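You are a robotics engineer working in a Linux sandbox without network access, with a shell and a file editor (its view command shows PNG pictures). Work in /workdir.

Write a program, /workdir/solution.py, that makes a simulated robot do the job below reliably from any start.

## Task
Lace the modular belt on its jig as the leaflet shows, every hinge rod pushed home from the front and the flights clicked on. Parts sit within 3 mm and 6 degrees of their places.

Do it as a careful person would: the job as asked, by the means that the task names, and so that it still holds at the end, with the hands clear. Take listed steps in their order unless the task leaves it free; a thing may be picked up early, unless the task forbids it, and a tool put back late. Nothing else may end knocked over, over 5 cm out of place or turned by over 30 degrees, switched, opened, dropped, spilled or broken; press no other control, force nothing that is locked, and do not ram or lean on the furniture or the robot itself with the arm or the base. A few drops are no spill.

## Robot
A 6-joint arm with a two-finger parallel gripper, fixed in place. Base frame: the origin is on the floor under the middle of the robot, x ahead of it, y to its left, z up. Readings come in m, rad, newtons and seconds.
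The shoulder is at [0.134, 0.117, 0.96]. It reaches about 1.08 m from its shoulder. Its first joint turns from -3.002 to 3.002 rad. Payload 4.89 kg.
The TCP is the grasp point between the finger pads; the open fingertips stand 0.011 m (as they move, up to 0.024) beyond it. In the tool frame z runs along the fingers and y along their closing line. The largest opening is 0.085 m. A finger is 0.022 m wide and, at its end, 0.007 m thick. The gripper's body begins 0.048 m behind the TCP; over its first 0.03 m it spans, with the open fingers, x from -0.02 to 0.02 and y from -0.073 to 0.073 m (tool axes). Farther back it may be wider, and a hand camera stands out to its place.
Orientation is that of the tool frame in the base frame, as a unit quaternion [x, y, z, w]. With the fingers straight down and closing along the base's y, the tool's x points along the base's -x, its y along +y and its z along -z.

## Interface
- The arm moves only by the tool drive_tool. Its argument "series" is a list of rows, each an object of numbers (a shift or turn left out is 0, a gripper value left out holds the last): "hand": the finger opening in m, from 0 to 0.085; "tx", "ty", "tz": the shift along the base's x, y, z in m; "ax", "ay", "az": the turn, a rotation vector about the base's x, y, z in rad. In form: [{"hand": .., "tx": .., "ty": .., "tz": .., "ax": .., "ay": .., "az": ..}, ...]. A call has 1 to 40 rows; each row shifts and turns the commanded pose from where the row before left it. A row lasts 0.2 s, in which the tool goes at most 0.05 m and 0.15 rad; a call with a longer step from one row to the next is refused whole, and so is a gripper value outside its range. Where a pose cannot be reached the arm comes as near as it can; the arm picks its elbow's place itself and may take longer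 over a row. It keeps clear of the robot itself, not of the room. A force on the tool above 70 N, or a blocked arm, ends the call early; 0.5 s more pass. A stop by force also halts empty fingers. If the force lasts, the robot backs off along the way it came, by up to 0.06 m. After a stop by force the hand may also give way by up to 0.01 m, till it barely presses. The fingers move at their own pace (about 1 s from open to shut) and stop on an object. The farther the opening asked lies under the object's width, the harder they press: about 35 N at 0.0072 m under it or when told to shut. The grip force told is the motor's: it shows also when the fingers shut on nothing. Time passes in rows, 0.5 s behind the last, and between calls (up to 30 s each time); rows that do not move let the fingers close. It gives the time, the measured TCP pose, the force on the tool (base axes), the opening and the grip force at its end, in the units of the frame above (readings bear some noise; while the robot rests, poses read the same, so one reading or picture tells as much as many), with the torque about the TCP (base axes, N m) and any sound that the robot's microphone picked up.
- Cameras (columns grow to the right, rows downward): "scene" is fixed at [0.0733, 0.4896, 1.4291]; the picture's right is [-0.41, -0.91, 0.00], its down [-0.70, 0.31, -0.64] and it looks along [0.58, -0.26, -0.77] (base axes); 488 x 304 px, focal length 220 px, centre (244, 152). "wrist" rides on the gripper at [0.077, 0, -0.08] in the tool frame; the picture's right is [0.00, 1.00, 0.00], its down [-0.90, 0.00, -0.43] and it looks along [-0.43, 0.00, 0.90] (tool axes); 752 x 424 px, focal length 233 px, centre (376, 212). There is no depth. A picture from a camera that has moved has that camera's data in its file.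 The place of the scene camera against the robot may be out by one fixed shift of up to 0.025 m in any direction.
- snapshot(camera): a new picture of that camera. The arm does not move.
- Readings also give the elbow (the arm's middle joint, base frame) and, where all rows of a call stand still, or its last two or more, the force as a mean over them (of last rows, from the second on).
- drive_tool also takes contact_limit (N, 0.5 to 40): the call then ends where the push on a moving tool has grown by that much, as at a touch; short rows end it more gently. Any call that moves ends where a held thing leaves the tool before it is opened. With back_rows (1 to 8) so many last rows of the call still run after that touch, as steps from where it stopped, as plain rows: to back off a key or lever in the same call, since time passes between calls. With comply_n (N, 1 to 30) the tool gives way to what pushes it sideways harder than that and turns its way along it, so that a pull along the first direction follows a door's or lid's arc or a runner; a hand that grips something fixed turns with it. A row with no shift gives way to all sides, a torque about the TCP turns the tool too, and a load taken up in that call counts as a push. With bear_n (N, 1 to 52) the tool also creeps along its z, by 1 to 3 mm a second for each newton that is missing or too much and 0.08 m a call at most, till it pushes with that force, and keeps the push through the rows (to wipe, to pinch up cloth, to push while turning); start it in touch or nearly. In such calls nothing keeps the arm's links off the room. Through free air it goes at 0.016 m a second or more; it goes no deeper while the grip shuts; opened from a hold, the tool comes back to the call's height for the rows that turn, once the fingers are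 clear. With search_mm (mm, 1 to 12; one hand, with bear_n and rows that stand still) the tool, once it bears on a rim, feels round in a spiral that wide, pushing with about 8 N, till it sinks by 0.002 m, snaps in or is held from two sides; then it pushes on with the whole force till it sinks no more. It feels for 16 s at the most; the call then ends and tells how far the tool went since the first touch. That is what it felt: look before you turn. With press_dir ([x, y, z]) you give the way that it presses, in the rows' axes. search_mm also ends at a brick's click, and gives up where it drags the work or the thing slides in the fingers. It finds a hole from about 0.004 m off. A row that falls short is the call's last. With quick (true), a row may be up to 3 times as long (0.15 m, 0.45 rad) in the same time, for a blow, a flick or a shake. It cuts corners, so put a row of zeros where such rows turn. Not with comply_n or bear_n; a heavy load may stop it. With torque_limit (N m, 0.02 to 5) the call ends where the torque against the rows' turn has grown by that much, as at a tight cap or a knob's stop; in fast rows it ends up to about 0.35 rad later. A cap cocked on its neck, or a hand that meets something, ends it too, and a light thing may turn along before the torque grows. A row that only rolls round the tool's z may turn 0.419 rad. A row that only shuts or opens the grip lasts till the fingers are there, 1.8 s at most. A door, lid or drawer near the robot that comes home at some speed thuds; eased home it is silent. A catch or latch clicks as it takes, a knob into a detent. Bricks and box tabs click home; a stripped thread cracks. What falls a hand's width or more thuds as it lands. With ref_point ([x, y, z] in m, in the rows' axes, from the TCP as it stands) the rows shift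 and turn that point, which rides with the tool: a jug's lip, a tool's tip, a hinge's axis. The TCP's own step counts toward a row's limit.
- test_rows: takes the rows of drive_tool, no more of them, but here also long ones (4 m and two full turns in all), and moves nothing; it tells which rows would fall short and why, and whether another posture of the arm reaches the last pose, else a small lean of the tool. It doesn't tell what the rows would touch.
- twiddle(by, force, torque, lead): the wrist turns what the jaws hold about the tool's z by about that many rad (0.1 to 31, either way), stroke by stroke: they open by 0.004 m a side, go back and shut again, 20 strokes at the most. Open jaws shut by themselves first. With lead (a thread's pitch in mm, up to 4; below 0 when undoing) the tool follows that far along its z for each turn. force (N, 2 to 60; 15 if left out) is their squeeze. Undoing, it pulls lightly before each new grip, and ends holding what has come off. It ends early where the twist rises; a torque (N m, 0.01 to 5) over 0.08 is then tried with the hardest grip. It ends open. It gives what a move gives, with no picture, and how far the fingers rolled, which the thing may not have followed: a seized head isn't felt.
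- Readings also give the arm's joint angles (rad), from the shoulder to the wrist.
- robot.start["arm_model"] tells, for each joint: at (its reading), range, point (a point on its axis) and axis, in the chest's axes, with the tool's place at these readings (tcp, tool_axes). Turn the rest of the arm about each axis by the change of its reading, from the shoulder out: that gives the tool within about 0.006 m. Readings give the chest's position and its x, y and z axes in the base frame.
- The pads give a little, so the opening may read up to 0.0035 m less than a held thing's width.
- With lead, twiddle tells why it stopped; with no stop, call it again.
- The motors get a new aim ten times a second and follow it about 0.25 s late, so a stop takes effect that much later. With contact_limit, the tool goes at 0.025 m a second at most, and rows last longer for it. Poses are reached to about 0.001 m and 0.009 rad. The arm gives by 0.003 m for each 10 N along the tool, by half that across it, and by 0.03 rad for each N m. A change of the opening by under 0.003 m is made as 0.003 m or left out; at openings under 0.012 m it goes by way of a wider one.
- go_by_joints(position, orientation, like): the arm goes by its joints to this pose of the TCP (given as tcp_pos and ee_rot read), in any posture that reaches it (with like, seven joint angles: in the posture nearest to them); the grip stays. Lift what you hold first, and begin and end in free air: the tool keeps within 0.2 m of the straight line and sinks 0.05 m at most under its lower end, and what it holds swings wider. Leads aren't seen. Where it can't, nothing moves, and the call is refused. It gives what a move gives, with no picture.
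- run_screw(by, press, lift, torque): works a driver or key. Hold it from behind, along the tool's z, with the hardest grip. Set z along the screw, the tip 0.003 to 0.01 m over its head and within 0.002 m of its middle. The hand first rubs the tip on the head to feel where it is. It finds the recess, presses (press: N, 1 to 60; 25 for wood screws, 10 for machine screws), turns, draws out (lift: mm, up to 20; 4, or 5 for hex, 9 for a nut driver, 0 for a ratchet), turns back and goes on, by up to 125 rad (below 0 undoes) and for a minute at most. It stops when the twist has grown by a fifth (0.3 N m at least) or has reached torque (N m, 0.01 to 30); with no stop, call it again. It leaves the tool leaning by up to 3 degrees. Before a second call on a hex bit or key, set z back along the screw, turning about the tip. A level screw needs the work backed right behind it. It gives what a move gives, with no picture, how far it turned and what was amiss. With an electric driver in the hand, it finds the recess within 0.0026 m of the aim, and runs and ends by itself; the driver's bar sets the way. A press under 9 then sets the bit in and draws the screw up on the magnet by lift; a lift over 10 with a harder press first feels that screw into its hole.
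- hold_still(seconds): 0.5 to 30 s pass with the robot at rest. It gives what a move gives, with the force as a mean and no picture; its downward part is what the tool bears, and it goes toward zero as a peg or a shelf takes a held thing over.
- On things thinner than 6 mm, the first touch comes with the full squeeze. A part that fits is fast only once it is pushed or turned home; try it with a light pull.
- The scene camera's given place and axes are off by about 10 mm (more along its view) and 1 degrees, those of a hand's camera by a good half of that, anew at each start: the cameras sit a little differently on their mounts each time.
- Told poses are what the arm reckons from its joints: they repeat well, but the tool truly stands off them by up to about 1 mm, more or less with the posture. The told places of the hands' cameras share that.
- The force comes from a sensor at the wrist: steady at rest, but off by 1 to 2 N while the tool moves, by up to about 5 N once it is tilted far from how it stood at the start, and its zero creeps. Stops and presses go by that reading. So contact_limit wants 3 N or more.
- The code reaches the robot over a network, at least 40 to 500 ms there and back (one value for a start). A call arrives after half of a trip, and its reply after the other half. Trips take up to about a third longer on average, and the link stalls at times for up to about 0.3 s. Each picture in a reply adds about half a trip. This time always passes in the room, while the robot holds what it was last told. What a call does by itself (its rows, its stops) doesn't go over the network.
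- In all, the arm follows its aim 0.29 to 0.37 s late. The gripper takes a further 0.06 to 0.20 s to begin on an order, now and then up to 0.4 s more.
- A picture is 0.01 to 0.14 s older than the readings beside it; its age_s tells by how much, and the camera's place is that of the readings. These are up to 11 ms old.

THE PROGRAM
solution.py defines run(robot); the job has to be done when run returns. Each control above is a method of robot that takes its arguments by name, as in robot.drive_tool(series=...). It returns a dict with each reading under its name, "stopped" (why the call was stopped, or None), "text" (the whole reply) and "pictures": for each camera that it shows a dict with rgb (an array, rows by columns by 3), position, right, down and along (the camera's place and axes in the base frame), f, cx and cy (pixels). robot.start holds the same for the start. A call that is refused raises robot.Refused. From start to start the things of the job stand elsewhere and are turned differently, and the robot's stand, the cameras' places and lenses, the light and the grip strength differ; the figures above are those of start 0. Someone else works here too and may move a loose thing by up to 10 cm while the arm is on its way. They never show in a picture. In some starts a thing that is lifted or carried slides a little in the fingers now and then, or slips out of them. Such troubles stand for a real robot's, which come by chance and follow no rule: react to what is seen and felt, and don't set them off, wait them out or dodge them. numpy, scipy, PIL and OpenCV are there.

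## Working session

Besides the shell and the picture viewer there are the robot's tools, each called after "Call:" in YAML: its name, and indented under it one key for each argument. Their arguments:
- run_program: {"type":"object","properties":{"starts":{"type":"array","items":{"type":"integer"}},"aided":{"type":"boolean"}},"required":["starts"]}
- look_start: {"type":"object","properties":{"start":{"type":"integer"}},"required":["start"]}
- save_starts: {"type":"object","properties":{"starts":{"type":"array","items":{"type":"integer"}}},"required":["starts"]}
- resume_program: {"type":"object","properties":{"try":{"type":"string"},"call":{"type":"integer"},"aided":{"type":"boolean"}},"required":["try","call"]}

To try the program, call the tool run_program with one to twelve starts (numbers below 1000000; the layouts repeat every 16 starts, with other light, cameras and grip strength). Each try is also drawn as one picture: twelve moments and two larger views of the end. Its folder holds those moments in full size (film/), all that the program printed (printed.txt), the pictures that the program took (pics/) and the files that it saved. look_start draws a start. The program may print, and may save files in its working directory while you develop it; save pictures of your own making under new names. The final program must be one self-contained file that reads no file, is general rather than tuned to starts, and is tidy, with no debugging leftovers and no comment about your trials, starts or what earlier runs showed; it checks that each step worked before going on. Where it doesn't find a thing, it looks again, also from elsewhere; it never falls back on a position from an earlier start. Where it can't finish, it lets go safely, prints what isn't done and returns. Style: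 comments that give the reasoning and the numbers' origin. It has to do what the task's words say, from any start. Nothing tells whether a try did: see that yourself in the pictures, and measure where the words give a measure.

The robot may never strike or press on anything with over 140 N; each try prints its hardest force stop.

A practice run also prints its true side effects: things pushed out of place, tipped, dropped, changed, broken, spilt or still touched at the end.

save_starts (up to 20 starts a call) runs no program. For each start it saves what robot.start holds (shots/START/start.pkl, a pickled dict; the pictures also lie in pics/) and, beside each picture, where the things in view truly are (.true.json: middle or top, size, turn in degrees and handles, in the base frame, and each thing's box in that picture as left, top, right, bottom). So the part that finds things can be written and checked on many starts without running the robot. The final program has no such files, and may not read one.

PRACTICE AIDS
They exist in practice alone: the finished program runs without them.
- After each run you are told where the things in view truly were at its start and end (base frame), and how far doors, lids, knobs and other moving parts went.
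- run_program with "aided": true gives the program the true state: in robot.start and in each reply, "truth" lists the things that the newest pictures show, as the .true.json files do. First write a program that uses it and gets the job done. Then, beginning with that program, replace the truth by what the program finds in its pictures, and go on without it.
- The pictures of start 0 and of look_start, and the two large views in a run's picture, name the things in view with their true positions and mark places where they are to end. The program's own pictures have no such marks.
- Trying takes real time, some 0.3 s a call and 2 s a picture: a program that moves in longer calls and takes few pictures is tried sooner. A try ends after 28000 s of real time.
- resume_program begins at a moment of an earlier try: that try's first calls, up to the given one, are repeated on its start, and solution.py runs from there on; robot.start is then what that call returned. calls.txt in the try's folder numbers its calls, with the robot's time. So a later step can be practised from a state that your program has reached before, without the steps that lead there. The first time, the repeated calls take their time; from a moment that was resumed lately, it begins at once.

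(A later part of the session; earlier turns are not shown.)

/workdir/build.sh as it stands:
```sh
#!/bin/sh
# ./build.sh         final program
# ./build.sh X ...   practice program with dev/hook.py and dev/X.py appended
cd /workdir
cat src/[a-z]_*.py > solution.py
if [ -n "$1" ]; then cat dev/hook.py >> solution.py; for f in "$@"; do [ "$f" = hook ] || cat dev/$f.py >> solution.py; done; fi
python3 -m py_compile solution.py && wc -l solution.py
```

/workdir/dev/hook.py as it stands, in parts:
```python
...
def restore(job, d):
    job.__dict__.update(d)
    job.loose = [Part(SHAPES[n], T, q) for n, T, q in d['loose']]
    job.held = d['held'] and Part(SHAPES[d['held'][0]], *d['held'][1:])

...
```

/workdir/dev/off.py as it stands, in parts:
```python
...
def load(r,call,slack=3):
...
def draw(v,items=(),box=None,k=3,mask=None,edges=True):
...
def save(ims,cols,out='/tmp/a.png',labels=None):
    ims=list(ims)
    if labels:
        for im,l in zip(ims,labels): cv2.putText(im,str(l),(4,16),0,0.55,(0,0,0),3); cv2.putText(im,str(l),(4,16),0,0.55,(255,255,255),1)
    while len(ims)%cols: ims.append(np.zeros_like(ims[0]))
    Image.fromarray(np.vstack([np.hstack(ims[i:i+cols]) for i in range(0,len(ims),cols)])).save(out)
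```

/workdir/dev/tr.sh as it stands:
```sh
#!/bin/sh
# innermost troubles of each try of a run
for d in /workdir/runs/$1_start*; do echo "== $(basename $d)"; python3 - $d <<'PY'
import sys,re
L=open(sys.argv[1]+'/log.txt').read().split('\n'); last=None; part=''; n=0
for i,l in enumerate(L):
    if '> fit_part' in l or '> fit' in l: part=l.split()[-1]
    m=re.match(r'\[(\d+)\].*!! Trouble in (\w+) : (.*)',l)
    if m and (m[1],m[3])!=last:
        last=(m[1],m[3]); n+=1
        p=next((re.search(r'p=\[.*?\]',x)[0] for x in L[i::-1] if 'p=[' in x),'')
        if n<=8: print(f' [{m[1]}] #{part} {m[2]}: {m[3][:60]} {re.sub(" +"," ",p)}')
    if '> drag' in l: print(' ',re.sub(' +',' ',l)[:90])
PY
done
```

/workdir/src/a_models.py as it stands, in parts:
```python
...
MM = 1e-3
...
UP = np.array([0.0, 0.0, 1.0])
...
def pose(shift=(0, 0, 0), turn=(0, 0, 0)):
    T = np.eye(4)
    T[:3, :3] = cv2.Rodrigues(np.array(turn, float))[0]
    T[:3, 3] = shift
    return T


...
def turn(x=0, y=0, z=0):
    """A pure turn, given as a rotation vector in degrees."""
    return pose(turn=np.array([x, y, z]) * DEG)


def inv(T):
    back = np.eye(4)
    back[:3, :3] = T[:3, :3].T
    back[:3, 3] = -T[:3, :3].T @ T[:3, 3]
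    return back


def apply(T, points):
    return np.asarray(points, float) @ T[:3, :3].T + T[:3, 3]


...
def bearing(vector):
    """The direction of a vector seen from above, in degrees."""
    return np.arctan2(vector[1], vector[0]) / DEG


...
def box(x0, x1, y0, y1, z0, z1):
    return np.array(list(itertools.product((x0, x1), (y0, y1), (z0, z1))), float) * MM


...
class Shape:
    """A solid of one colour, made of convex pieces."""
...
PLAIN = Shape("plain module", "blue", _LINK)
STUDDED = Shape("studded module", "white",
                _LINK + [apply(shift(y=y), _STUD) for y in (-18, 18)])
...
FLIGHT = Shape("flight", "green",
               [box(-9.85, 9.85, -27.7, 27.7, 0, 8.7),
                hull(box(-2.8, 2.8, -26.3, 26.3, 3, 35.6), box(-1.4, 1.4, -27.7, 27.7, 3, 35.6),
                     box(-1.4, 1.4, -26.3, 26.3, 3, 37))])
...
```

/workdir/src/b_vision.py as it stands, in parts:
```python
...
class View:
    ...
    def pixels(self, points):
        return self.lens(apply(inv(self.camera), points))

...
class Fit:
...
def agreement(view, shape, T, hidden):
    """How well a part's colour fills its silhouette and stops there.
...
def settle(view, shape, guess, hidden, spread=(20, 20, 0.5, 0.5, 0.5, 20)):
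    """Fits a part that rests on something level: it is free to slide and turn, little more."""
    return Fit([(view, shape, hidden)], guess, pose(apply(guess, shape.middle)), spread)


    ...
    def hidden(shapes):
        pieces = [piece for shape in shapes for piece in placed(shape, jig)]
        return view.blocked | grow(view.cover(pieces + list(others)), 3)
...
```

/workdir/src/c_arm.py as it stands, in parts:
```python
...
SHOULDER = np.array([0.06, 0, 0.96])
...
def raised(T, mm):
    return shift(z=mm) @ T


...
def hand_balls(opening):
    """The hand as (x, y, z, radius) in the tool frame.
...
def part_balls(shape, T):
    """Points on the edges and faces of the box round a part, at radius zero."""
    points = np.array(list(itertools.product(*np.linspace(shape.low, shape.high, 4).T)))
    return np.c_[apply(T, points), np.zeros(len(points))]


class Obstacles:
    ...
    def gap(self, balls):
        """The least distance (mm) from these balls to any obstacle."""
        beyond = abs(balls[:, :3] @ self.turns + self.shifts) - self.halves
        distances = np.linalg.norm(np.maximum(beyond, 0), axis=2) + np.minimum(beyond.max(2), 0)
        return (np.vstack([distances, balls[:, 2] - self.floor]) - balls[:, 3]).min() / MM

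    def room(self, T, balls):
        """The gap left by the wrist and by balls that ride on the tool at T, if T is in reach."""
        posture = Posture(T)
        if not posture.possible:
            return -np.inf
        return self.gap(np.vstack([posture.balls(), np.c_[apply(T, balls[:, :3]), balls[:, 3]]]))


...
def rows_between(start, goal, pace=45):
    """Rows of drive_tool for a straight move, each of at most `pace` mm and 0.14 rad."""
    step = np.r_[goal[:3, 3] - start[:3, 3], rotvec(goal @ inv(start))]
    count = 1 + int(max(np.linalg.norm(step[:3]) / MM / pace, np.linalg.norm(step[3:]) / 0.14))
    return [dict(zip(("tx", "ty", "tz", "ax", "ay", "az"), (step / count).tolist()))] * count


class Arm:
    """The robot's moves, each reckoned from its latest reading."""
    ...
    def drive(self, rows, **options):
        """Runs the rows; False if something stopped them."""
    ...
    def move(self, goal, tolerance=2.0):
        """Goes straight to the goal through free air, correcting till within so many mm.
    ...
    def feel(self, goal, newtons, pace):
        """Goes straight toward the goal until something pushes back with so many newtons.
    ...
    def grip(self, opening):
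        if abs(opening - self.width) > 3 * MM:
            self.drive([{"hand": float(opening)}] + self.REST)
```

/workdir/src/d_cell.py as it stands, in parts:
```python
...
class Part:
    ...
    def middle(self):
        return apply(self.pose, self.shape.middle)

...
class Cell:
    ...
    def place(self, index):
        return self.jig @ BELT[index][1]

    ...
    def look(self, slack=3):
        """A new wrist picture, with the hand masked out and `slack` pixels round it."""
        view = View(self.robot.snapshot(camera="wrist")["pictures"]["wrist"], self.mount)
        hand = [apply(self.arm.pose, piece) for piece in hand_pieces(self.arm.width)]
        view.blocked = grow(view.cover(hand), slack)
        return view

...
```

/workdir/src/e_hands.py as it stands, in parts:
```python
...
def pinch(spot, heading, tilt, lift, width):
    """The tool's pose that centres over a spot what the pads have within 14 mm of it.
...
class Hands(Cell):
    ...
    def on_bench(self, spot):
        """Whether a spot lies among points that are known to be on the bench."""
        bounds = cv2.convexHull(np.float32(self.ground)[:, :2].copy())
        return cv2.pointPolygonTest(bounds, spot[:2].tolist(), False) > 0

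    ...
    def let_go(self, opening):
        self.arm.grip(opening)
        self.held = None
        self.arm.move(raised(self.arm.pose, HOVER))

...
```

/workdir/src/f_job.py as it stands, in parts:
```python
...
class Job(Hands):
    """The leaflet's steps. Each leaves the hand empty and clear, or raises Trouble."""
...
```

```bash
cd /workdir && f(){ awk -v a=$2 -v b=$3 '{n=substr($1,2,length($1)-2)+0} n>=a&&n<=b' runs/014_start$1/log.txt | sed -e 's/  */ /g' -e 's/the force on the tool changed.*//' | cut -c1-${4:-190}; }; f 7 67 77 | grep -v "q=0.[0-9]* at.*tilt [0-9]*$"; grep -h "held: " runs/014_start*/log.txt | awk '{split($4,a,"/"); for(i=1;i<=NF;i++) if($i=="slid"){split($(i+1),b,"/")}; if (b[1]>1.12*a[1] || a[2]<0.62) print}' | sed 's/  */ /g'; grep -h "held: " runs/014_start*/log.txt | wc -l
cat > /tmp/v.py <<'EOF'
exec(open('/workdir/dev/off.py').read())
ims=[];lab=[]
for s,c in ((7,53),(7,70),(7,75),(14,153),(3,183),(11,299),(6,301),(9,350)):
    r=f'/workdir/runs/014_start{s}'
    cs=sorted(int(f[-7:-4]) for f in glob.glob(r+'/s*.pkl')); c=min(cs,key=lambda x:abs(x-c))
    job,v=load(r,c); ims.append(draw(v,[],(256,130,496,370),2)); lab.append(f'{s}:{c}')
save(ims,4,labels=lab)
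EOF
python3 /tmp/v.py
```

```text
[67] drive12 t=133.9 p=[-154.3 -69.2 42. ] F=[-0.2 -0.4 -0. ] w=84.8/0.1 
[68] drive3 t=135.5 p=[-154.2 -69.2 42. ] F=[-0.3 -0.1 0.3] w=72.0/0.0 
[69] snap
[70] drive3 t=137.2 p=[-154.4 -69.3 40.5] F=[ 0.1 -0.5 -0.1] w=72.0/0.0 
[71] drive11 {'contact_limit': 5} t=140.1 p=[-154.5 -68.8 -1.3] F=[-0.1 -0.6 -0.6] w=72.0/0.1 
[72] drive3 t=142.0 p=[-154.5 -68.7 -1. ] F=[-0.1 -0.8 -0.3] w=56.8/26.4 
[73] drive5 t=143.7 p=[-155. -69.5 41.1] F=[-0.1 0.3 -1.6] w=56.8/26.2 
[73] > lay_module 1
[74] drive15 t=147.4 p=[-79.7 0.3 53.5] F=[-0.4 -0.7 -0.4] w=56.8/27.0 
[75] snap
[75] held: steady 157/0.49 [-0.76 -0.29 -0.17 -0.06 -0.09 -0.42] slid 213/0.63 [-0.49 -0.4 -1.04 -1.09 -4.13 0.24] err [ 0.86 -0.27 0.47] yaw 0.2 tilt 5
[75] !! Trouble in lay_module : a studded module has slid in the fingers
[75] !! Trouble in fit_part : a studded module has slid in the fingers
[75] > recover
[76] drive6 t=149.7 p=[-79.7 0.3 53.6] F=[-0.6 -0.9 -0.5] w=56.8/26.3 
[77] drive4 t=151.2 p=[-79.8 0.5 74. ] F=[-0.9 -1.2 -2.2] w=56.8/26.7 
[77] > put_down
[77] !! Trouble in put_down : there is no room to put a studded module down
[77] !! Trouble in recover : there is no room to put a studded module down
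[77] Traceback (most recent call last):
[113] held: steady 164/0.56 [ 0.14 -0.27 0.15 -0.02 -0.02 -0.07] slid 184/0.62 [-0.92 -0.32 2.45 -0.15 -2.42 0.05] err [-0.47 -0.12 2.33] yaw -0.5 tilt 0
[204] held: steady 97/0.75 [ 0.45 -0.37 0.07 0. 0.04 0.04] slid 115/0.91 [-6.34 -0.47 8.87 0.01 -1.97 0.08] err [ 0.45 -1.29 1.96] yaw -0.1 tilt 1
[82] held: steady 223/0.68 [ 0.15 0.22 0.18 0. -0.07 -0.28] slid 253/0.79 [-0.81 0.23 1.41 -0.06 -0.64 -0.23] err [-0.64 0.74 1.6 ] yaw -0.0 tilt 0
[98] held: steady 209/0.65 [ 0.35 0.48 -0.01 -0.04 -0.16 -0.04] slid 240/0.73 [ 0.49 0.51 0.14 -0.06 -1.84 0.01] err [-0.37 0.39 0.99] yaw 0.4 tilt 1
[56] held: steady 170/0.55 [-0.11 -0.38 0.08 -0.01 -0.08 -0.22] slid 173/0.56 [-0.73 -0.49 1.04 -0.09 -1.08 -0.21] err [-0.61 -0.26 1.74] yaw 0.3 tilt 1
[86] held: steady 155/0.51 [ 0.34 -0.24 0.13 -0.06 -0.04 -0.2 ] slid 172/0.58 [-0.99 -0.46 2.02 -0.17 -0.48 -0.1 ] err [-0.46 0.19 1.5 ] yaw 0.6 tilt 0
[62] held: steady 211/0.66 [-0.27 0.42 -0.04 -0.05 -0.05 0.12] slid 255/0.79 [-0.33 0.49 0.11 -0.02 -1.94 0.23] err [0.55 0.29 1.35] yaw -0.1 tilt 1
[107] held: steady 205/0.63 [ 0.49 0.42 0.17 0.11 -0.08 -0.32] slid 242/0.75 [-0.27 0.52 1.24 0.39 -0.96 -0.26] err [-0.06 -0.13 0.79] yaw 0.1 tilt 1
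[153] held: steady 98/0.30 [ 1.86 0.41 0.29 0. -0.02 0.31] slid 259/0.83 [-0. 0.68 4.3 -0.05 1.38 0.02] err [ 0.15 -0.03 1.44] yaw 0.1 tilt 2
[175] held: steady 202/0.65 [ 0.05 -0.49 0.14 -0.05 -0.08 -0.27] slid 230/0.75 [-0.94 -0.67 1.56 -0.23 -0.97 -0.43] err [-0.6 0.24 1.86] yaw 0.5 tilt 1
[293] held: steady 91/0.66 [-0.14 -0.01 -0.01 -0. -0.01 0.32] slid 113/0.84 [-2.82 -0.13 3.64 -0. -1.48 0.33] err [-0.67 -0.02 0.7 ] yaw 0.3 tilt 1
[307] held: steady 189/0.76 [-0.03 0.05 0.02 -0.04 0.05 -0.03] slid 216/0.86 [-0.23 0.33 0.62 -0.04 1.51 -0.09] err [-0.39 0.2 1.12] yaw -179.6 tilt 1
[83] held: steady 196/0.60 [-0.15 0.54 0.16 -0.06 -0.06 0.09] slid 226/0.70 [-1.08 0.5 1.46 -0.15 -0.67 0.05] err [1.02 0.43 1.84] yaw -0.0 tilt 1
[167] held: steady 202/0.62 [-0.59 0.88 0.17 -0.07 0.02 0.02] slid 236/0.73 [-1.74 0.85 1.67 -0.33 -0.12 -0.14] err [0.89 0.17 1.26] yaw 0.2 tilt 1
[183] held: steady 31/0.09 [-0.59 -0.06 0.08 -0.03 -0.01 -0.34] slid 289/0.88 [ 0.02 -0.29 6.91 -0.32 -1.5 0.13] err [ 0.82 -0.2 2.07] yaw -0.4 tilt 1
[68] held: steady 190/0.59 [-0.05 -0.42 0.07 0. -0.06 0.06] slid 230/0.71 [-0.81 -0.46 1.43 -0.04 -1.21 0.11] err [-0.16 -0.15 1.37] yaw -0.1 tilt 1
[75] held: steady 157/0.49 [-0.76 -0.29 -0.17 -0.06 -0.09 -0.42] slid 213/0.63 [-0.49 -0.4 -1.04 -1.09 -4.13 0.24] err [ 0.86 -0.27 0.47] yaw 0.2 tilt 5
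[79] held: steady 207/0.62 [ 0.75 0.21 0.26 -0.07 -0.01 -0.37] slid 234/0.71 [ 0. 0.13 1.36 -0.1 -0.34 -0.29] err [0.01 0.18 1.26] yaw 0.8 tilt 0
[172] held: steady 211/0.60 [ 0.4 -0.15 0.12 -0.05 -0.06 0.11] slid 226/0.65 [ 0.02 -0.2 0.74 -0.22 -0.1 0.05] err [ 1.02 -0.61 0.66] yaw -0.0 tilt 0
[204] held: steady 212/0.63 [ 0.3 0.43 0.18 -0.05 -0.07 -0.08] slid 245/0.74 [-0.45 0.28 1.37 -0.17 -1.26 -0.17] err [0.06 0.75 0.87] yaw 0.2 tilt 1
[231] held: steady 80/0.54 [ 0.14 0.08 0.02 -0. -0.03 -0.19] slid 95/0.69 [-4.43 -0.09 6.08 -0.01 0.87 0.01] err [0.49 0.47 1.37] yaw -0.5 tilt 1
[258] held: steady 82/0.55 [ 0.1 0.01 0. -0. -0.04 -0.2 ] slid 88/0.63 [-10.23 -0.68 12.53 0.04 -4.96 -0.53] err [-0.14 0.44 1.2 ] yaw 0.6 tilt 0
[273] held: steady 84/0.57 [-0.36 0.1 -0.02 -0. -0.01 -0.09] slid 89/0.61 [-3.54 0.01 4.59 -0.01 -1.93 0.04] err [-0. -0.19 0.36] yaw 0.8 tilt 1
[289] held: steady 79/0.53 [-0.15 -0.21 -0.02 0. -0.05 -0.15] slid 95/0.63 [-2.64 -0.55 4.1 0.02 -3.45 -0.49] err [0.59 0.48 0.01] yaw 0.5 tilt 1
[304] held: steady 84/0.58 [-0.16 0.13 -0. -0. 0. -0.54] slid 100/0.69 [-3.12 0.01 4.13 -0.01 -1.57 -0.52] err [-0.11 -0.12 0.28] yaw 0.5 tilt 0
155
```

View /tmp/a.png

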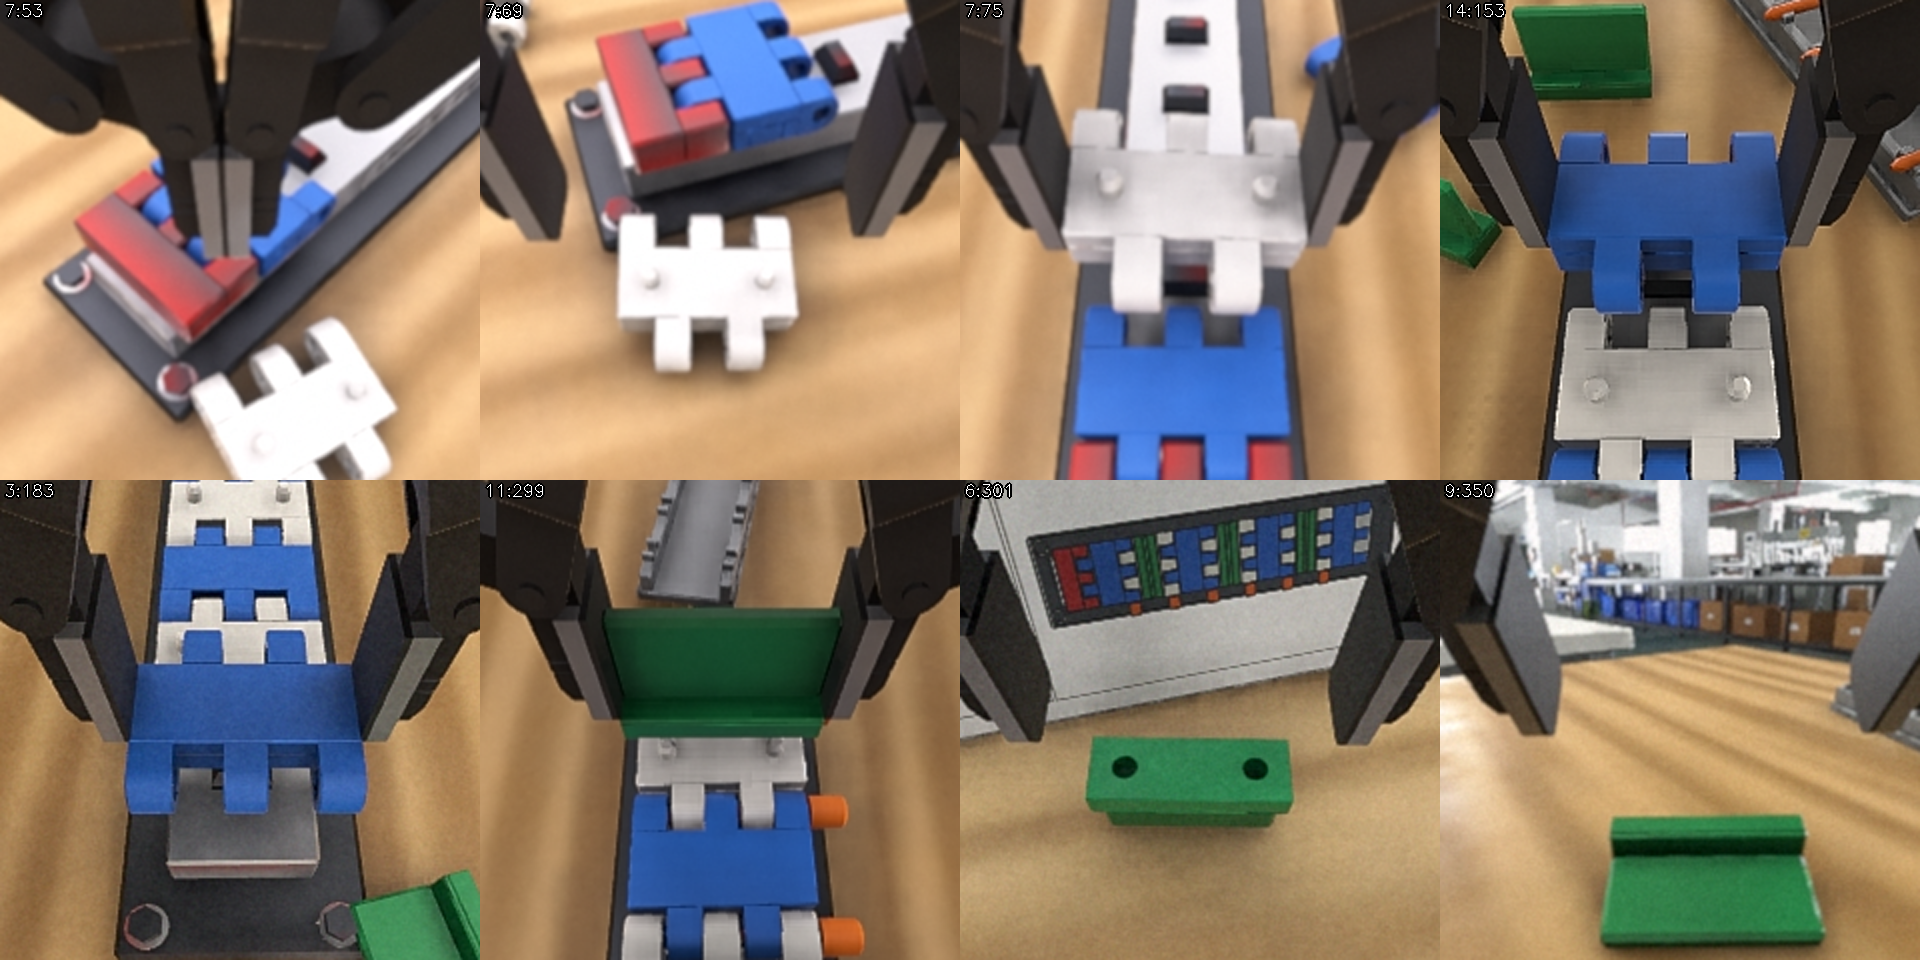

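```bash
cd /workdir
cat > /tmp/v.py <<'EOF'
exec(open('/workdir/dev/off.py').read())
job,v=load('/workdir/runs/014_start9',350)
p=[p for p in job.loose if p.shape is FLIGHT][0]
h=job.hidden(v); fit=settle(v,p.shape,p.pose,h); print(fit.support,agreement(v,p.shape,fit.pose,h))
save([draw(v,[(p.shape,p.pose)],None,1,h)],1)
job,v=load('/workdir/runs/014_start8',122) if os.path.exists('/workdir/runs/014_start8/s122.pkl') else load('/workdir/runs/014_start8',123)
job,v=load('/workdir/runs/014_start8',106)
part=[p for p in job.loose if p.shape is STUDDED][0]
obstacles=job.obstacles(without=part); balls=hand_balls(0)
print([(p.shape.name,(apply(inv(job.jig),p.middle)*1e3).round()) for p in job.loose if p.shape in (PLAIN,STUDDED)])
top = np.r_[part.middle[:2], apply(part.pose, part.shape.pieces[0])[:, 2].max()]
outward = bearing(top - SHOULDER)
for tilt in (25,34,42,50):
    print(tilt,[round(obstacles.room(pinch(top - 13.9 * MM * UP, outward + a, tilt, 13.9, 0),balls),1) for a in (0,20,-20,45,-45)])
beside = job.obstacles(without=part, headroom=-100); body = part_balls(part.shape, part.pose)
for veer in (0,25,-25,50,-50,90,-90):
    way = apply(turn(z=outward + veer), [-90 * MM, 0, 0]); steps = np.linspace(0, 1, 7)[:, None] * way
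    print(veer,np.round([beside.gap(body + np.r_[step, 0]) for step in steps]),job.on_bench(top+way))
EOF
python3 /tmp/v.py
```

```text
0 (0.0, 1.0, 0.0)
[('plain module', array([-293.,  157.,  -17.])), ('studded module', array([-265.,  250.,  -15.]))]
25 [np.float64(-10.6), -inf, -inf, -inf, -inf]
34 [np.float64(-14.3), np.float64(-16.7), np.float64(4.9), -inf, -inf]
42 [np.float64(-13.5), np.float64(-23.4), np.float64(9.8), np.float64(-17.7), np.float64(14.0)]
50 [np.float64(-10.7), np.float64(-29.3), np.float64(4.1), np.float64(-21.1), np.float64(-3.1)]
0 [28. 16. 13.  6.  6.  8.  9.] True
25 [28. 22. 19.  8.  3. -3. -7.] True
-25 [28. 13.  0. -1. -6. -6. -6.] True
50 [28. 26. 12. -1. -6. -7. -7.] True
-50 [28. 16.  4. -3. -6. -6. -6.] False
90 [28. 26. 11. -0. -2. -2. -2.] False
-90 [28. 24. 20. 17. 17. 17. 17.] False
```

View /tmp/a.png

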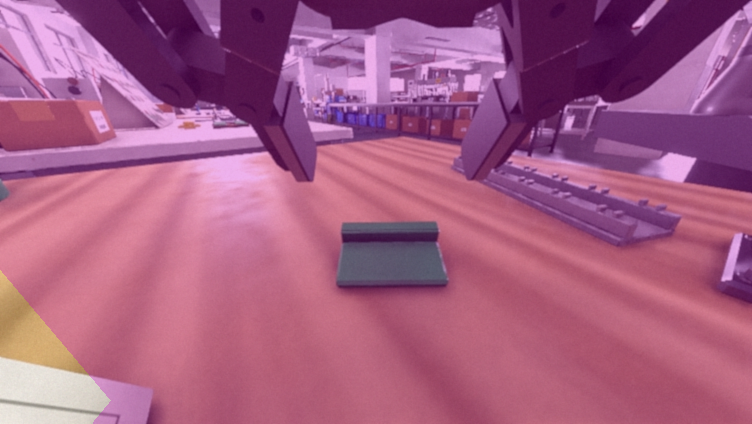

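```bash
cd /workdir && for s in 2 3 12 14 17 9; do echo "== $s"; awk '/> push_rod/{r=1} /> let_go/{r=0} r&&/contact_limit.: 35/{print; getline; if ($0 ~ /drive/) print}' runs/014_start$s/log.txt | sed -e 's/  */ /g' -e 's/the force on the tool changed.*//' | cut -c1-150 | head -6; done; grep -h heard runs/014_start*/log.txt | sed 's/.*heard: \([a-z ,]*\).*/\1/' | sort | uniq -c; ls runs/003_start0 runs/003_start0/pics | head -30
```

```text
== 2
[217] drive35 {'contact_limit': 35} t=459.4 p=[-99.9 -38.4 24.1] F=[ 1.4 -22.3 3.8] w=10.8/39.8 
[218] drive3 t=460.7 p=[-99.7 -38.6 24.5] F=[-0.6 -4. -0.1] w=10.8/39.9 
[232] drive35 {'contact_limit': 35} t=491.0 p=[-59.5 -38. 23.9] F=[ 1.7 -23.6 5.3] w=10.8/40.2 
[233] drive3 t=492.3 p=[-59.3 -38.2 24. ] F=[-0.8 -5. 1.7] w=10.8/39.4 
[248] drive34 {'contact_limit': 35} t=524.2 p=[-19.4 -38.8 24. ] F=[ 0.7 -20.7 3.8] w=10.8/40.2 
[249] drive3 t=525.6 p=[-19.4 -39.1 24. ] F=[-0.1 -1.6 0.1] w=10.8/39.9 
== 3
[222] drive34 {'contact_limit': 35} t=477.1 p=[-100.5 -38.7 25. ] F=[ 0.8 -19.9 6.3] w=10.8/43.5 
[223] drive3 t=478.4 p=[-100.5 -39. 25.1] F=[ 0.4 -1.3 -0.3] w=10.8/44.3 
[235] drive34 {'contact_limit': 35} t=507.2 p=[-60. -39.2 24.2] F=[ 1.1 -19.5 3.3] w=10.8/43.7 
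[236] drive3 t=508.6 p=[-60.2 -39.5 24.3] F=[-0.6 -1.3 -0.2] w=10.8/44.2 
[248] drive35 {'contact_limit': 35} t=537.6 p=[-20.2 -38.9 24.2] F=[ 3. -22.1 4.3] w=10.8/44.0 
[249] drive3 t=538.9 p=[-20.1 -39. 24.4] F=[-0. -4.2 -0.7] w=10.8/43.4 
== 12
[153] drive34 {'contact_limit': 35} t=324.4 p=[-99.7 -38.1 24.6] F=[ 0.4 -14.6 3.2] w=10.7/24.9 
[154] drive3 t=325.7 p=[-99.7 -39.2 24.6] F=[ 0.2 -0.2 -0.5] w=10.7/24.7 
[171] drive34 {'contact_limit': 35} t=359.6 p=[-59. -38.4 23.9] F=[ 1.8 -18. 4.5] w=10.7/24.8 
[172] drive3 t=360.9 p=[-59. -38.8 24. ] F=[-1.2 -0.6 -0.4] w=10.7/24.3 
[184] drive34 {'contact_limit': 35} t=388.4 p=[-19. -38.7 23.9] F=[ 1.8 -17. 3.1] w=10.7/24.4 
[185] drive3 t=389.7 p=[-18.6 -39.6 23.8] F=[-2.1 0.6 -0.3] w=10.7/24.9 
== 14
[207] drive35 {'contact_limit': 35} t=487.8 p=[-100.2 -39.6 27.1] F=[ 1.5 -25. 6.3] w=11.2/27.2 
[208] drive3 t=489.4 p=[-100.1 -39.7 27. ] F=[-0.1 -7.6 1.9] w=11.2/27.6 
[221] drive34 {'contact_limit': 35} t=522.4 p=[-59.2 -39.1 23. ] F=[ 2. -18.5 4.8] w=10.8/27.5 
[222] drive3 t=523.9 p=[-59.2 -39.2 23. ] F=[ 0.1 -0.9 0.5] w=10.8/27.8 
[238] drive34 {'contact_limit': 35} t=561.4 p=[-19.8 -38.8 24.8] F=[ 2.4 -19.1 4. ] w=10.8/27.7 
[239] drive3 t=563.0 p=[-19.8 -39. 24.7] F=[ 0. -1.7 0.7] w=10.8/27.8 
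== 17
[183] drive34 {'contact_limit': 35} t=397.4 p=[-99.4 -39.3 23.7] F=[ 1.9 -18.9 4.3] w=10.8/32.5 
[184] drive3 t=398.6 p=[-99.4 -39.7 23.6] F=[ 0. -1. 0.2] w=10.8/33.1 
[201] drive34 {'contact_limit': 35} t=431.8 p=[-59.2 -39.1 23.9] F=[ 2.6 -20.3 4.3] w=10.8/33.2 
[202] drive3 t=433.1 p=[-59.2 -39.5 23.8] F=[ 0.3 -2.1 0.4] w=10.8/32.8 
[214] drive34 {'contact_limit': 35} t=459.7 p=[-19.5 -39.7 24.1] F=[ 2.5 -19. 4.6] w=10.8/32.6 
[215] drive3 t=460.9 p=[-19.7 -40.1 24.1] F=[-0.2 -2.3 0.8] w=10.8/32.6 
== 9
[233] drive34 {'contact_limit': 35} t=532.3 p=[-99.2 -38.5 23.7] F=[ 0.9 -16.7 4.1] w=10.8/44.2 
[234] drive3 t=533.9 p=[-98.6 -39.2 23.3] F=[-1.6 0.4 -0.2] w=10.8/43.7 
[247] drive34 {'contact_limit': 35} t=565.9 p=[-59. -38.3 23.6] F=[ 0.7 -14.9 2.9] w=10.8/44.1 
[248] drive3 t=567.4 p=[-58.9 -38.5 23.9] F=[-0.2 0.1 0.8] w=10.8/43.9 
[261] drive35 {'contact_limit': 35} t=600.0 p=[-19.6 -38.5 23.7] F=[ 2.8 -25.5 5.7] w=10.8/44.1 
[262] drive3 t=601.5 p=[-19.4 -38.7 23.6] F=[ 0.2 -6.9 2.1] w=10.8/44.7 
     21 snap 
runs/003_start0:
calls.txt
film
film.png
jig_0.pkl
jig_1.pkl
jig_2.pkl
jig_3.pkl
jig_4.pkl
jig_5.pkl
jig_6.pkl
jig_7.pkl
jig_8.pkl
leaf_00.pkl
leaf_01.pkl
leaf_02.pkl
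leaf_10.pkl
leaf_11.pkl
leaf_12.pkl
leaf_20.pkl
leaf_21.pkl
leaf_22.pkl
leaf_all.pkl
pics
printed.txt
solution.py

runs/003_start0/pics:
000_scene.json
000_scene.png
```

```bash
cd /workdir && sed -n '/^\[14[89]\]/,/^\[153\]/p' runs/014_start12/log.txt | cut -c1-130; grep -n "fit_part 0" -B18 runs/014_start12/log.txt | cut -c1-120 | head -9; cat > dev/x5.py <<'EOF'

def _run(robot):
    job = Job(robot)
    restore(job, pickle.load(open('/workdir/runs/014_start12/s150.pkl', 'rb'))['state'])
    inward = job.jig[:3, 1]
    goal = job.place(7) @ inv(job.held.pose)
    for d in (6, 12, 18, 24):
        here = job.arm.pose
        job.arm.drive(rows_between(here, pose(d * MM * inward) @ goal, 2), contact_limit=40)
        F = np.array(job.arm.reading['force'])
        if job.arm.reading['stopped']: break
        job.arm.drive(rows_between(pose(d * MM * inward) @ goal, job.arm.pose) + Arm.REST)
    job.look()
    for k in range(5):
        job.arm.drive(rows_between(pose(), pose(-1.5 * MM * inward)) + Arm.REST)
    job.look()
    print(open('log.txt').read())
EOF
./build.sh x5
```

```text
[148]     drive5  t=309.4 p=[ 220.5 -144.    54.8] F=[-0.3  0.1 -0.7] w=10.7/24.6  
[148]   > push_rod 7
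[149]     drive15  t=313.1 p=[-100.6 -100.1   52.7] F=[-0.3  0.8 -0.4] w=10.7/25.4  
[150]     snap
[150]     held: steady 121/0.84 [ 0.01 -0.06 -0.01  0.   -0.06 -0.01] slid 120/0.84 [-2.05 -0.04  2.89  0.   -1.64  0.09] err [-0.
[151]     drive8 {'contact_limit': 5} t=315.7 p=[-99.9 -99.4  24.4] F=[-0.8  0.2 -0.6] w=10.7/24.4  
[152]     drive3  t=317.0 p=[-100.   -99.6   24.5] F=[-0.8  0.2 -0.9] w=10.7/25.0  
[153]     drive34 {'contact_limit': 35} t=324.4 p=[-99.7 -38.1  24.6] F=[  0.4 -14.6   3.2] w=10.7/24.9  
39-[31]   drive7  t=58.1 p=[-259.8  119.6  150.4] F=[-0.8  1.3 -0.6] w=85.3/0.1  
40-[32]   snap
41-[32]   plain module q=0.91 at [-213.4   74.   -17.2] yaw -212.6 tilt 0
42-[32]   plain module q=0.90 at [-159.6  169.9  -17.6] yaw 48.6 tilt 0
43-[32]   plain module q=0.89 at [-56.2  89.5 -17.5] yaw -7.8 tilt 0
44-[32]   plain module q=0.88 at [-340.4  147.8  -17. ] yaw -125.0 tilt 0
45-[32]   studded module q=0.95 at [-290.5  -36.6  -14. ] yaw -109.4 tilt 1
46-[32]   studded module q=0.93 at [-260.7  230.3  -14.4] yaw 33.3 tilt 0
47-[32]   studded module q=0.88 at [-380.9   11.7  -14.1] yaw -199.2 tilt 0
1497 solution.py
```

Call:
resume_program:
  try: "014_start12"
  call: 152

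```text
start 12: the program ran to its end; ended at 338 s after 12 calls; force stops 0; side effects: lacing rod is still touched; picture: runs/015_start12/film.png
truly, at the start (base frame, m): plain belt module middle [0.462, 0.612, 0.747], turned -8.0 degrees; studded belt module middle [0.177, 0.786, 0.75], turned 160.0 degrees; plain belt module middle [0.301, 0.854, 0.747], turned -125.0 degrees; studded belt module middle [0.206, 0.688, 0.75], turned -109.0 degrees; plain belt module middle [0.444, 0.742, 0.747], turned 49.0 degrees; studded belt module middle [0.416, 0.856, 0.75], turned 33.0 degrees; plain belt module middle [0.338, 0.712, 0.747], turned 147.0 degrees; hinge rod middle [0.508, 0.282, 0.759], turned -25.0 degrees; hinge rod middle [0.538, 0.268, 0.759], turned -25.0 degrees; hinge rod middle [0.569, 0.254, 0.759], turned -25.0 degrees; hinge rod middle [0.6, 0.239, 0.759], turned -25.0 degrees; hinge rod middle [0.631, 0.225, 0.759], turned -25.0 degrees; hinge rod middle [0.662, 0.211, 0.759], turned -25.0 degrees; belt flight middle [0.614, 0.542, 0.758], turned -8.0 degrees; belt flight middle [0.682, 0.487, 0.758], turned -69.0 degrees; belt flight middle [0.772, 0.321, 0.758], turned -66.0 degrees
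truly, at the end (base frame, m): plain belt module middle [0.354, 0.594, 0.771], turned -44.0 degrees; studded belt module middle [0.439, 0.509, 0.774], turned -45.0 degrees; plain belt module middle [0.523, 0.425, 0.771], turned -45.0 degrees; studded belt module middle [0.382, 0.566, 0.774], turned -46.0 degrees; plain belt module middle [0.467, 0.481, 0.771], turned -45.0 degrees; studded belt module middle [0.495, 0.453, 0.774], turned -45.0 degrees; plain belt module middle [0.41, 0.537, 0.771], turned -45.0 degrees; hinge rod middle [0.36, 0.571, 0.77], turned -45.0 degrees; hinge rod middle [0.538, 0.268, 0.759], turned -25.0 degrees; hinge rod middle [0.569, 0.254, 0.759], turned -25.0 degrees; hinge rod middle [0.6, 0.239, 0.759], turned -25.0 degrees; hinge rod middle [0.631, 0.225, 0.759], turned -25.0 degrees; hinge rod middle [0.662, 0.211, 0.759], turned -25.0 degrees; belt flight middle [0.614, 0.542, 0.758], turned -8.0 degrees; belt flight middle [0.682, 0.487, 0.758], turned -69.0 degrees; belt flight middle [0.772, 0.321, 0.758], turned -66.0 degrees
[1] drive33 {'contact_limit': 40} t=324.2 p=[-99.6 -38.1  24.7] F=[  0.1 -12.    2.6] w=10.7/24.8  
[2] drive3  t=325.5 p=[-99.4 -39.2  24.8] F=[-0.6 -0.4 -0.9] w=10.7/24.7  
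[3] drive6 {'contact_limit': 40} t=327.4 p=[-99.9 -37.7  24.6] F=[  2.6 -31.5   6.6] w=10.7/24.3  
[4] drive3  t=328.7 p=[-99.9 -38.   24.7] F=[ 0.3 -4.2  0.3] w=10.7/24.7  
[5] drive9 {'contact_limit': 40} t=331.1 p=[-99.9 -37.7  24.7] F=[ 1.  -6.4  3.8] w=10.7/25.2 stopped in row 9 
[6] snap
[7] drive3  t=332.5 p=[-99.9 -38.   24.5] F=[-0.1 -1.6  2.3] w=10.7/24.4  
[8] drive3  t=333.8 p=[-99.6 -39.6  24.3] F=[-0.1  0.2  1.9] w=10.7/24.6  
[9] drive3  t=335.1 p=[-100.4  -41.    24.3] F=[0.1 0.6 0.3] w=10.7/24.6  
[10] drive3  t=336.4 p=[-99.7 -43.1  24.7] F=[-0.8  1.1 -0.3] w=10.7/25.0  
[11] drive3  t=337.6 p=[-99.5 -43.9  24.3] F=[-0.9  1.5  1.3] w=10.7/24.8  
[12] snap

cpu 0.07716373399999998 calls 12 pics 2
```

```bash
cd /workdir && cat > dev/x5.py <<'EOF'

def _run(robot):
    job = Job(robot)
    restore(job, pickle.load(open('/workdir/runs/014_start12/s150.pkl', 'rb'))['state'])
    inward = job.jig[:3, 1]
    goal = job.place(7) @ inv(job.held.pose)
    job.arm.feel(pose(8 * MM * inward) @ goal, 35, 2)
    job.let_go(22 * MM)
    job.look()
    home = job.jig @ pinch(np.array([-100, -28 - 12.8 - 11, 0]) * MM, 90, 0, 0, 0)
    job.arm.move(raised(pose(-6 * MM * inward) @ home, 40))
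    job.arm.grip(0)
    job.arm.move(pose(-6 * MM * inward) @ home, 0.7)
    for d in (1, 3, 6, 10, 16):
        job.arm.drive(rows_between(job.arm.pose, pose(d * MM * inward) @ home, 1), contact_limit=40)
        if job.arm.reading['stopped']: break
        job.arm.drive(rows_between(pose(d * MM * inward) @ home, job.arm.pose) + Arm.REST)
    job.look()
    job.arm.move(pose(-6 * MM * inward) @ home)
    job.arm.grip(22 * MM)
    job.arm.move(goal, 0.7)
    job.look()
    job.arm.grip(0)
    for k in range(3):
        job.arm.drive(rows_between(pose(), pose(-1.5 * MM * inward)) + Arm.REST)
    print(open('log.txt').read())
EOF
./build.sh x5
```

```text
1506 solution.py
```

Call:
resume_program:
  try: "014_start12"
  call: 152

```text
start 12: the program ran to its end; ended at 360 s after 26 calls; force stops 0; side effects: lacing rod is still touched; picture: runs/016_start12/film.png
truly, at the start (base frame, m): plain belt module middle [0.462, 0.612, 0.747], turned -8.0 degrees; studded belt module middle [0.177, 0.786, 0.75], turned 160.0 degrees; plain belt module middle [0.301, 0.854, 0.747], turned -125.0 degrees; studded belt module middle [0.206, 0.688, 0.75], turned -109.0 degrees; plain belt module middle [0.444, 0.742, 0.747], turned 49.0 degrees; studded belt module middle [0.416, 0.856, 0.75], turned 33.0 degrees; plain belt module middle [0.338, 0.712, 0.747], turned 147.0 degrees; hinge rod middle [0.508, 0.282, 0.759], turned -25.0 degrees; hinge rod middle [0.538, 0.268, 0.759], turned -25.0 degrees; hinge rod middle [0.569, 0.254, 0.759], turned -25.0 degrees; hinge rod middle [0.6, 0.239, 0.759], turned -25.0 degrees; hinge rod middle [0.631, 0.225, 0.759], turned -25.0 degrees; hinge rod middle [0.662, 0.211, 0.759], turned -25.0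 degrees; belt flight middle [0.614, 0.542, 0.758], turned -8.0 degrees; belt flight middle [0.682, 0.487, 0.758], turned -69.0 degrees; belt flight middle [0.772, 0.321, 0.758], turned -66.0 degrees
truly, at the end (base frame, m): plain belt module middle [0.354, 0.594, 0.771], turned -44.0 degrees; studded belt module middle [0.439, 0.509, 0.774], turned -45.0 degrees; plain belt module middle [0.523, 0.425, 0.771], turned -45.0 degrees; studded belt module middle [0.382, 0.566, 0.774], turned -46.0 degrees; plain belt module middle [0.467, 0.481, 0.771], turned -45.0 degrees; studded belt module middle [0.495, 0.453, 0.774], turned -45.0 degrees; plain belt module middle [0.41, 0.537, 0.771], turned -45.0 degrees; hinge rod middle [0.361, 0.572, 0.77], turned -45.0 degrees; hinge rod middle [0.538, 0.268, 0.759], turned -25.0 degrees; hinge rod middle [0.569, 0.254, 0.759], turned -25.0 degrees; hinge rod middle [0.6, 0.239, 0.759], turned -25.0 degrees; hinge rod middle [0.631, 0.225, 0.759], turned -25.0 degrees; hinge rod middle [0.662, 0.211, 0.759], turned -25.0 degrees; belt flight middle [0.614, 0.542, 0.758], turned -8.0 degrees; belt flight middle [0.682, 0.487, 0.758], turned -69.0 degrees; belt flight middle [0.772, 0.321, 0.758], turned -66.0 degrees
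[1] drive34 {'contact_limit': 35} t=324.4 p=[-99.7 -38.   24.7] F=[  0.4 -14.6   3.2] w=10.7/24.8  
[2] drive3  t=325.7 p=[-99.6 -38.8  25.1] F=[0.7 0.1 0.7] w=10.7/24.6  
[2] > let_go 0.022
[3]   drive3  t=327.4 p=[-99.6 -38.9  25.1] F=[ 0.5 -0.2 -0.3] w=21.6/0.1  
[4]   drive5  t=329.1 p=[-99.6 -38.9  67.4] F=[-0.3  0.3 -0.8] w=21.6/0.1  
[5] snap
[6] drive3  t=330.5 p=[-99.7 -57.8  64.5] F=[-0.2  0.8 -0.4] w=21.6/0.0  
[7] drive3  t=332.3 p=[-99.6 -57.9  64.5] F=[ 0.1  0.4 -0.2] w=0.0/19.9  
[8] drive5  t=334.0 p=[-99.7 -57.7  24.5] F=[-0.1  0.3  0.5] w=0.0/20.4  
[9] drive7 {'contact_limit': 40} t=336.1 p=[-100.4  -51.1   24.3] F=[-0.2 -1.2 -0.6] w=0.0/14.8  
[10] drive3  t=337.3 p=[-100.4  -51.    24.3] F=[-0.1 -1.3 -0.6] w=0.0/14.9  
[11] drive3 {'contact_limit': 40} t=338.6 p=[-100.2  -50.8   24.3] F=[-0.7 -6.1  0.7] w=0.0/15.1  
[12] drive3  t=339.9 p=[-100.2  -50.9   24.3] F=[-0.6 -1.1 -0.2] w=0.0/14.8  
[13] drive6 {'contact_limit': 40} t=341.7 p=[-100.2  -50.4   24.4] F=[  1.2 -15.1   3.2] w=0.0/15.4  
[14] drive3  t=343.0 p=[-100.2  -50.8   24.6] F=[-0.2 -1.9  0.3] w=0.0/15.6  
[15] drive9 {'contact_limit': 40} t=345.5 p=[-100.3  -49.9   24.6] F=[  2.  -27.3   6.1] w=0.0/15.4  
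[16] drive3  t=346.8 p=[-100.4  -50.4   24.8] F=[ 1.  -3.1  0.3] w=0.0/15.1  
[17] drive15 {'contact_limit': 40} t=350.4 p=[-100.6  -50.2   24.6] F=[ 0.5 -5.7  2.5] w=0.0/15.0 stopped in row 15 
[18] snap
[19] drive3  t=351.9 p=[-100.1  -56.3   23.5] F=[ 0.   0.6 -0.7] w=0.0/19.9  
[20] drive3  t=353.5 p=[-100.2  -56.4   23.5] F=[-0.5  0.8 -0.6] w=22.1/0.0  
[21] drive3  t=354.8 p=[-99.5 -40.   24.8] F=[-0.2 -0.1 -0.2] w=22.1/0.0  
[22] snap
[23] drive3  t=356.6 p=[-99.6 -40.2  24.8] F=[-0.8 -0.9 -0.3] w=10.7/25.0  
[24] drive3  t=357.9 p=[-100.3  -41.3   24.8] F=[-0.4  0.5 -0.1] w=10.7/24.5  
[25] drive3  t=359.2 p=[-100.   -42.7   24.9] F=[-0.7  0.6 -0.1] w=10.7/24.6  
[26] drive3  t=360.5 p=[-99.7 -44.5  24.6] F=[-0.8  0.9 -0.1] w=10.7/24.9  

cpu 0.10970757200000003 calls 26 pics 3
```

```bash
cd /workdir
cat > /tmp/v.py <<'EOF'
exec(open('/workdir/dev/off.py').read())
r='/workdir/runs/014_start12'
L=open(r+'/log.txt').read().split('\n')
cs=[int(L[i+1][1:].split(']')[0]) for i,l in enumerate(L) if '> inspect rod' in l]
print(cs)
ims=[]
RAILS=Shape("r","dark",[box(-17,17,4,7,-18.6,1.5),box(-17,17,44,47,-18.6,1.5),box(-17,17,4,47,-18.6,-15.6)])
for c in (cs[3],cs[-1]):
    job,v=load(r,c)
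    im=draw(v,[],(226,150,526,350),3)
    ims.append(im)
    T=min(job.cradles,key=lambda T:np.linalg.norm(T[:3,3]-job.arm.pose[:3,3]))
    im=im.copy()
    for y in (0,10,20,30,40,50):
        for x,z,col in ((-17,-18.6,(0,0,255)),(-17,0,(255,0,0)),(17,0,(255,0,0)),(51,0,(0,255,0)),(-51,0,(0,255,0))):
            p=v.pixels(apply(T,np.array([x,y,z])*MM)); q=((p+0.5-(226,150))*3-0.5); cv2.circle(im,(int(899-q[0]),int(599-q[1])),2,col,-1)
    ims[-1]=im
save(ims,2)
EOF
python3 /tmp/v.py
```

```text
[145, 159, 177, 190, 207, 224]
```

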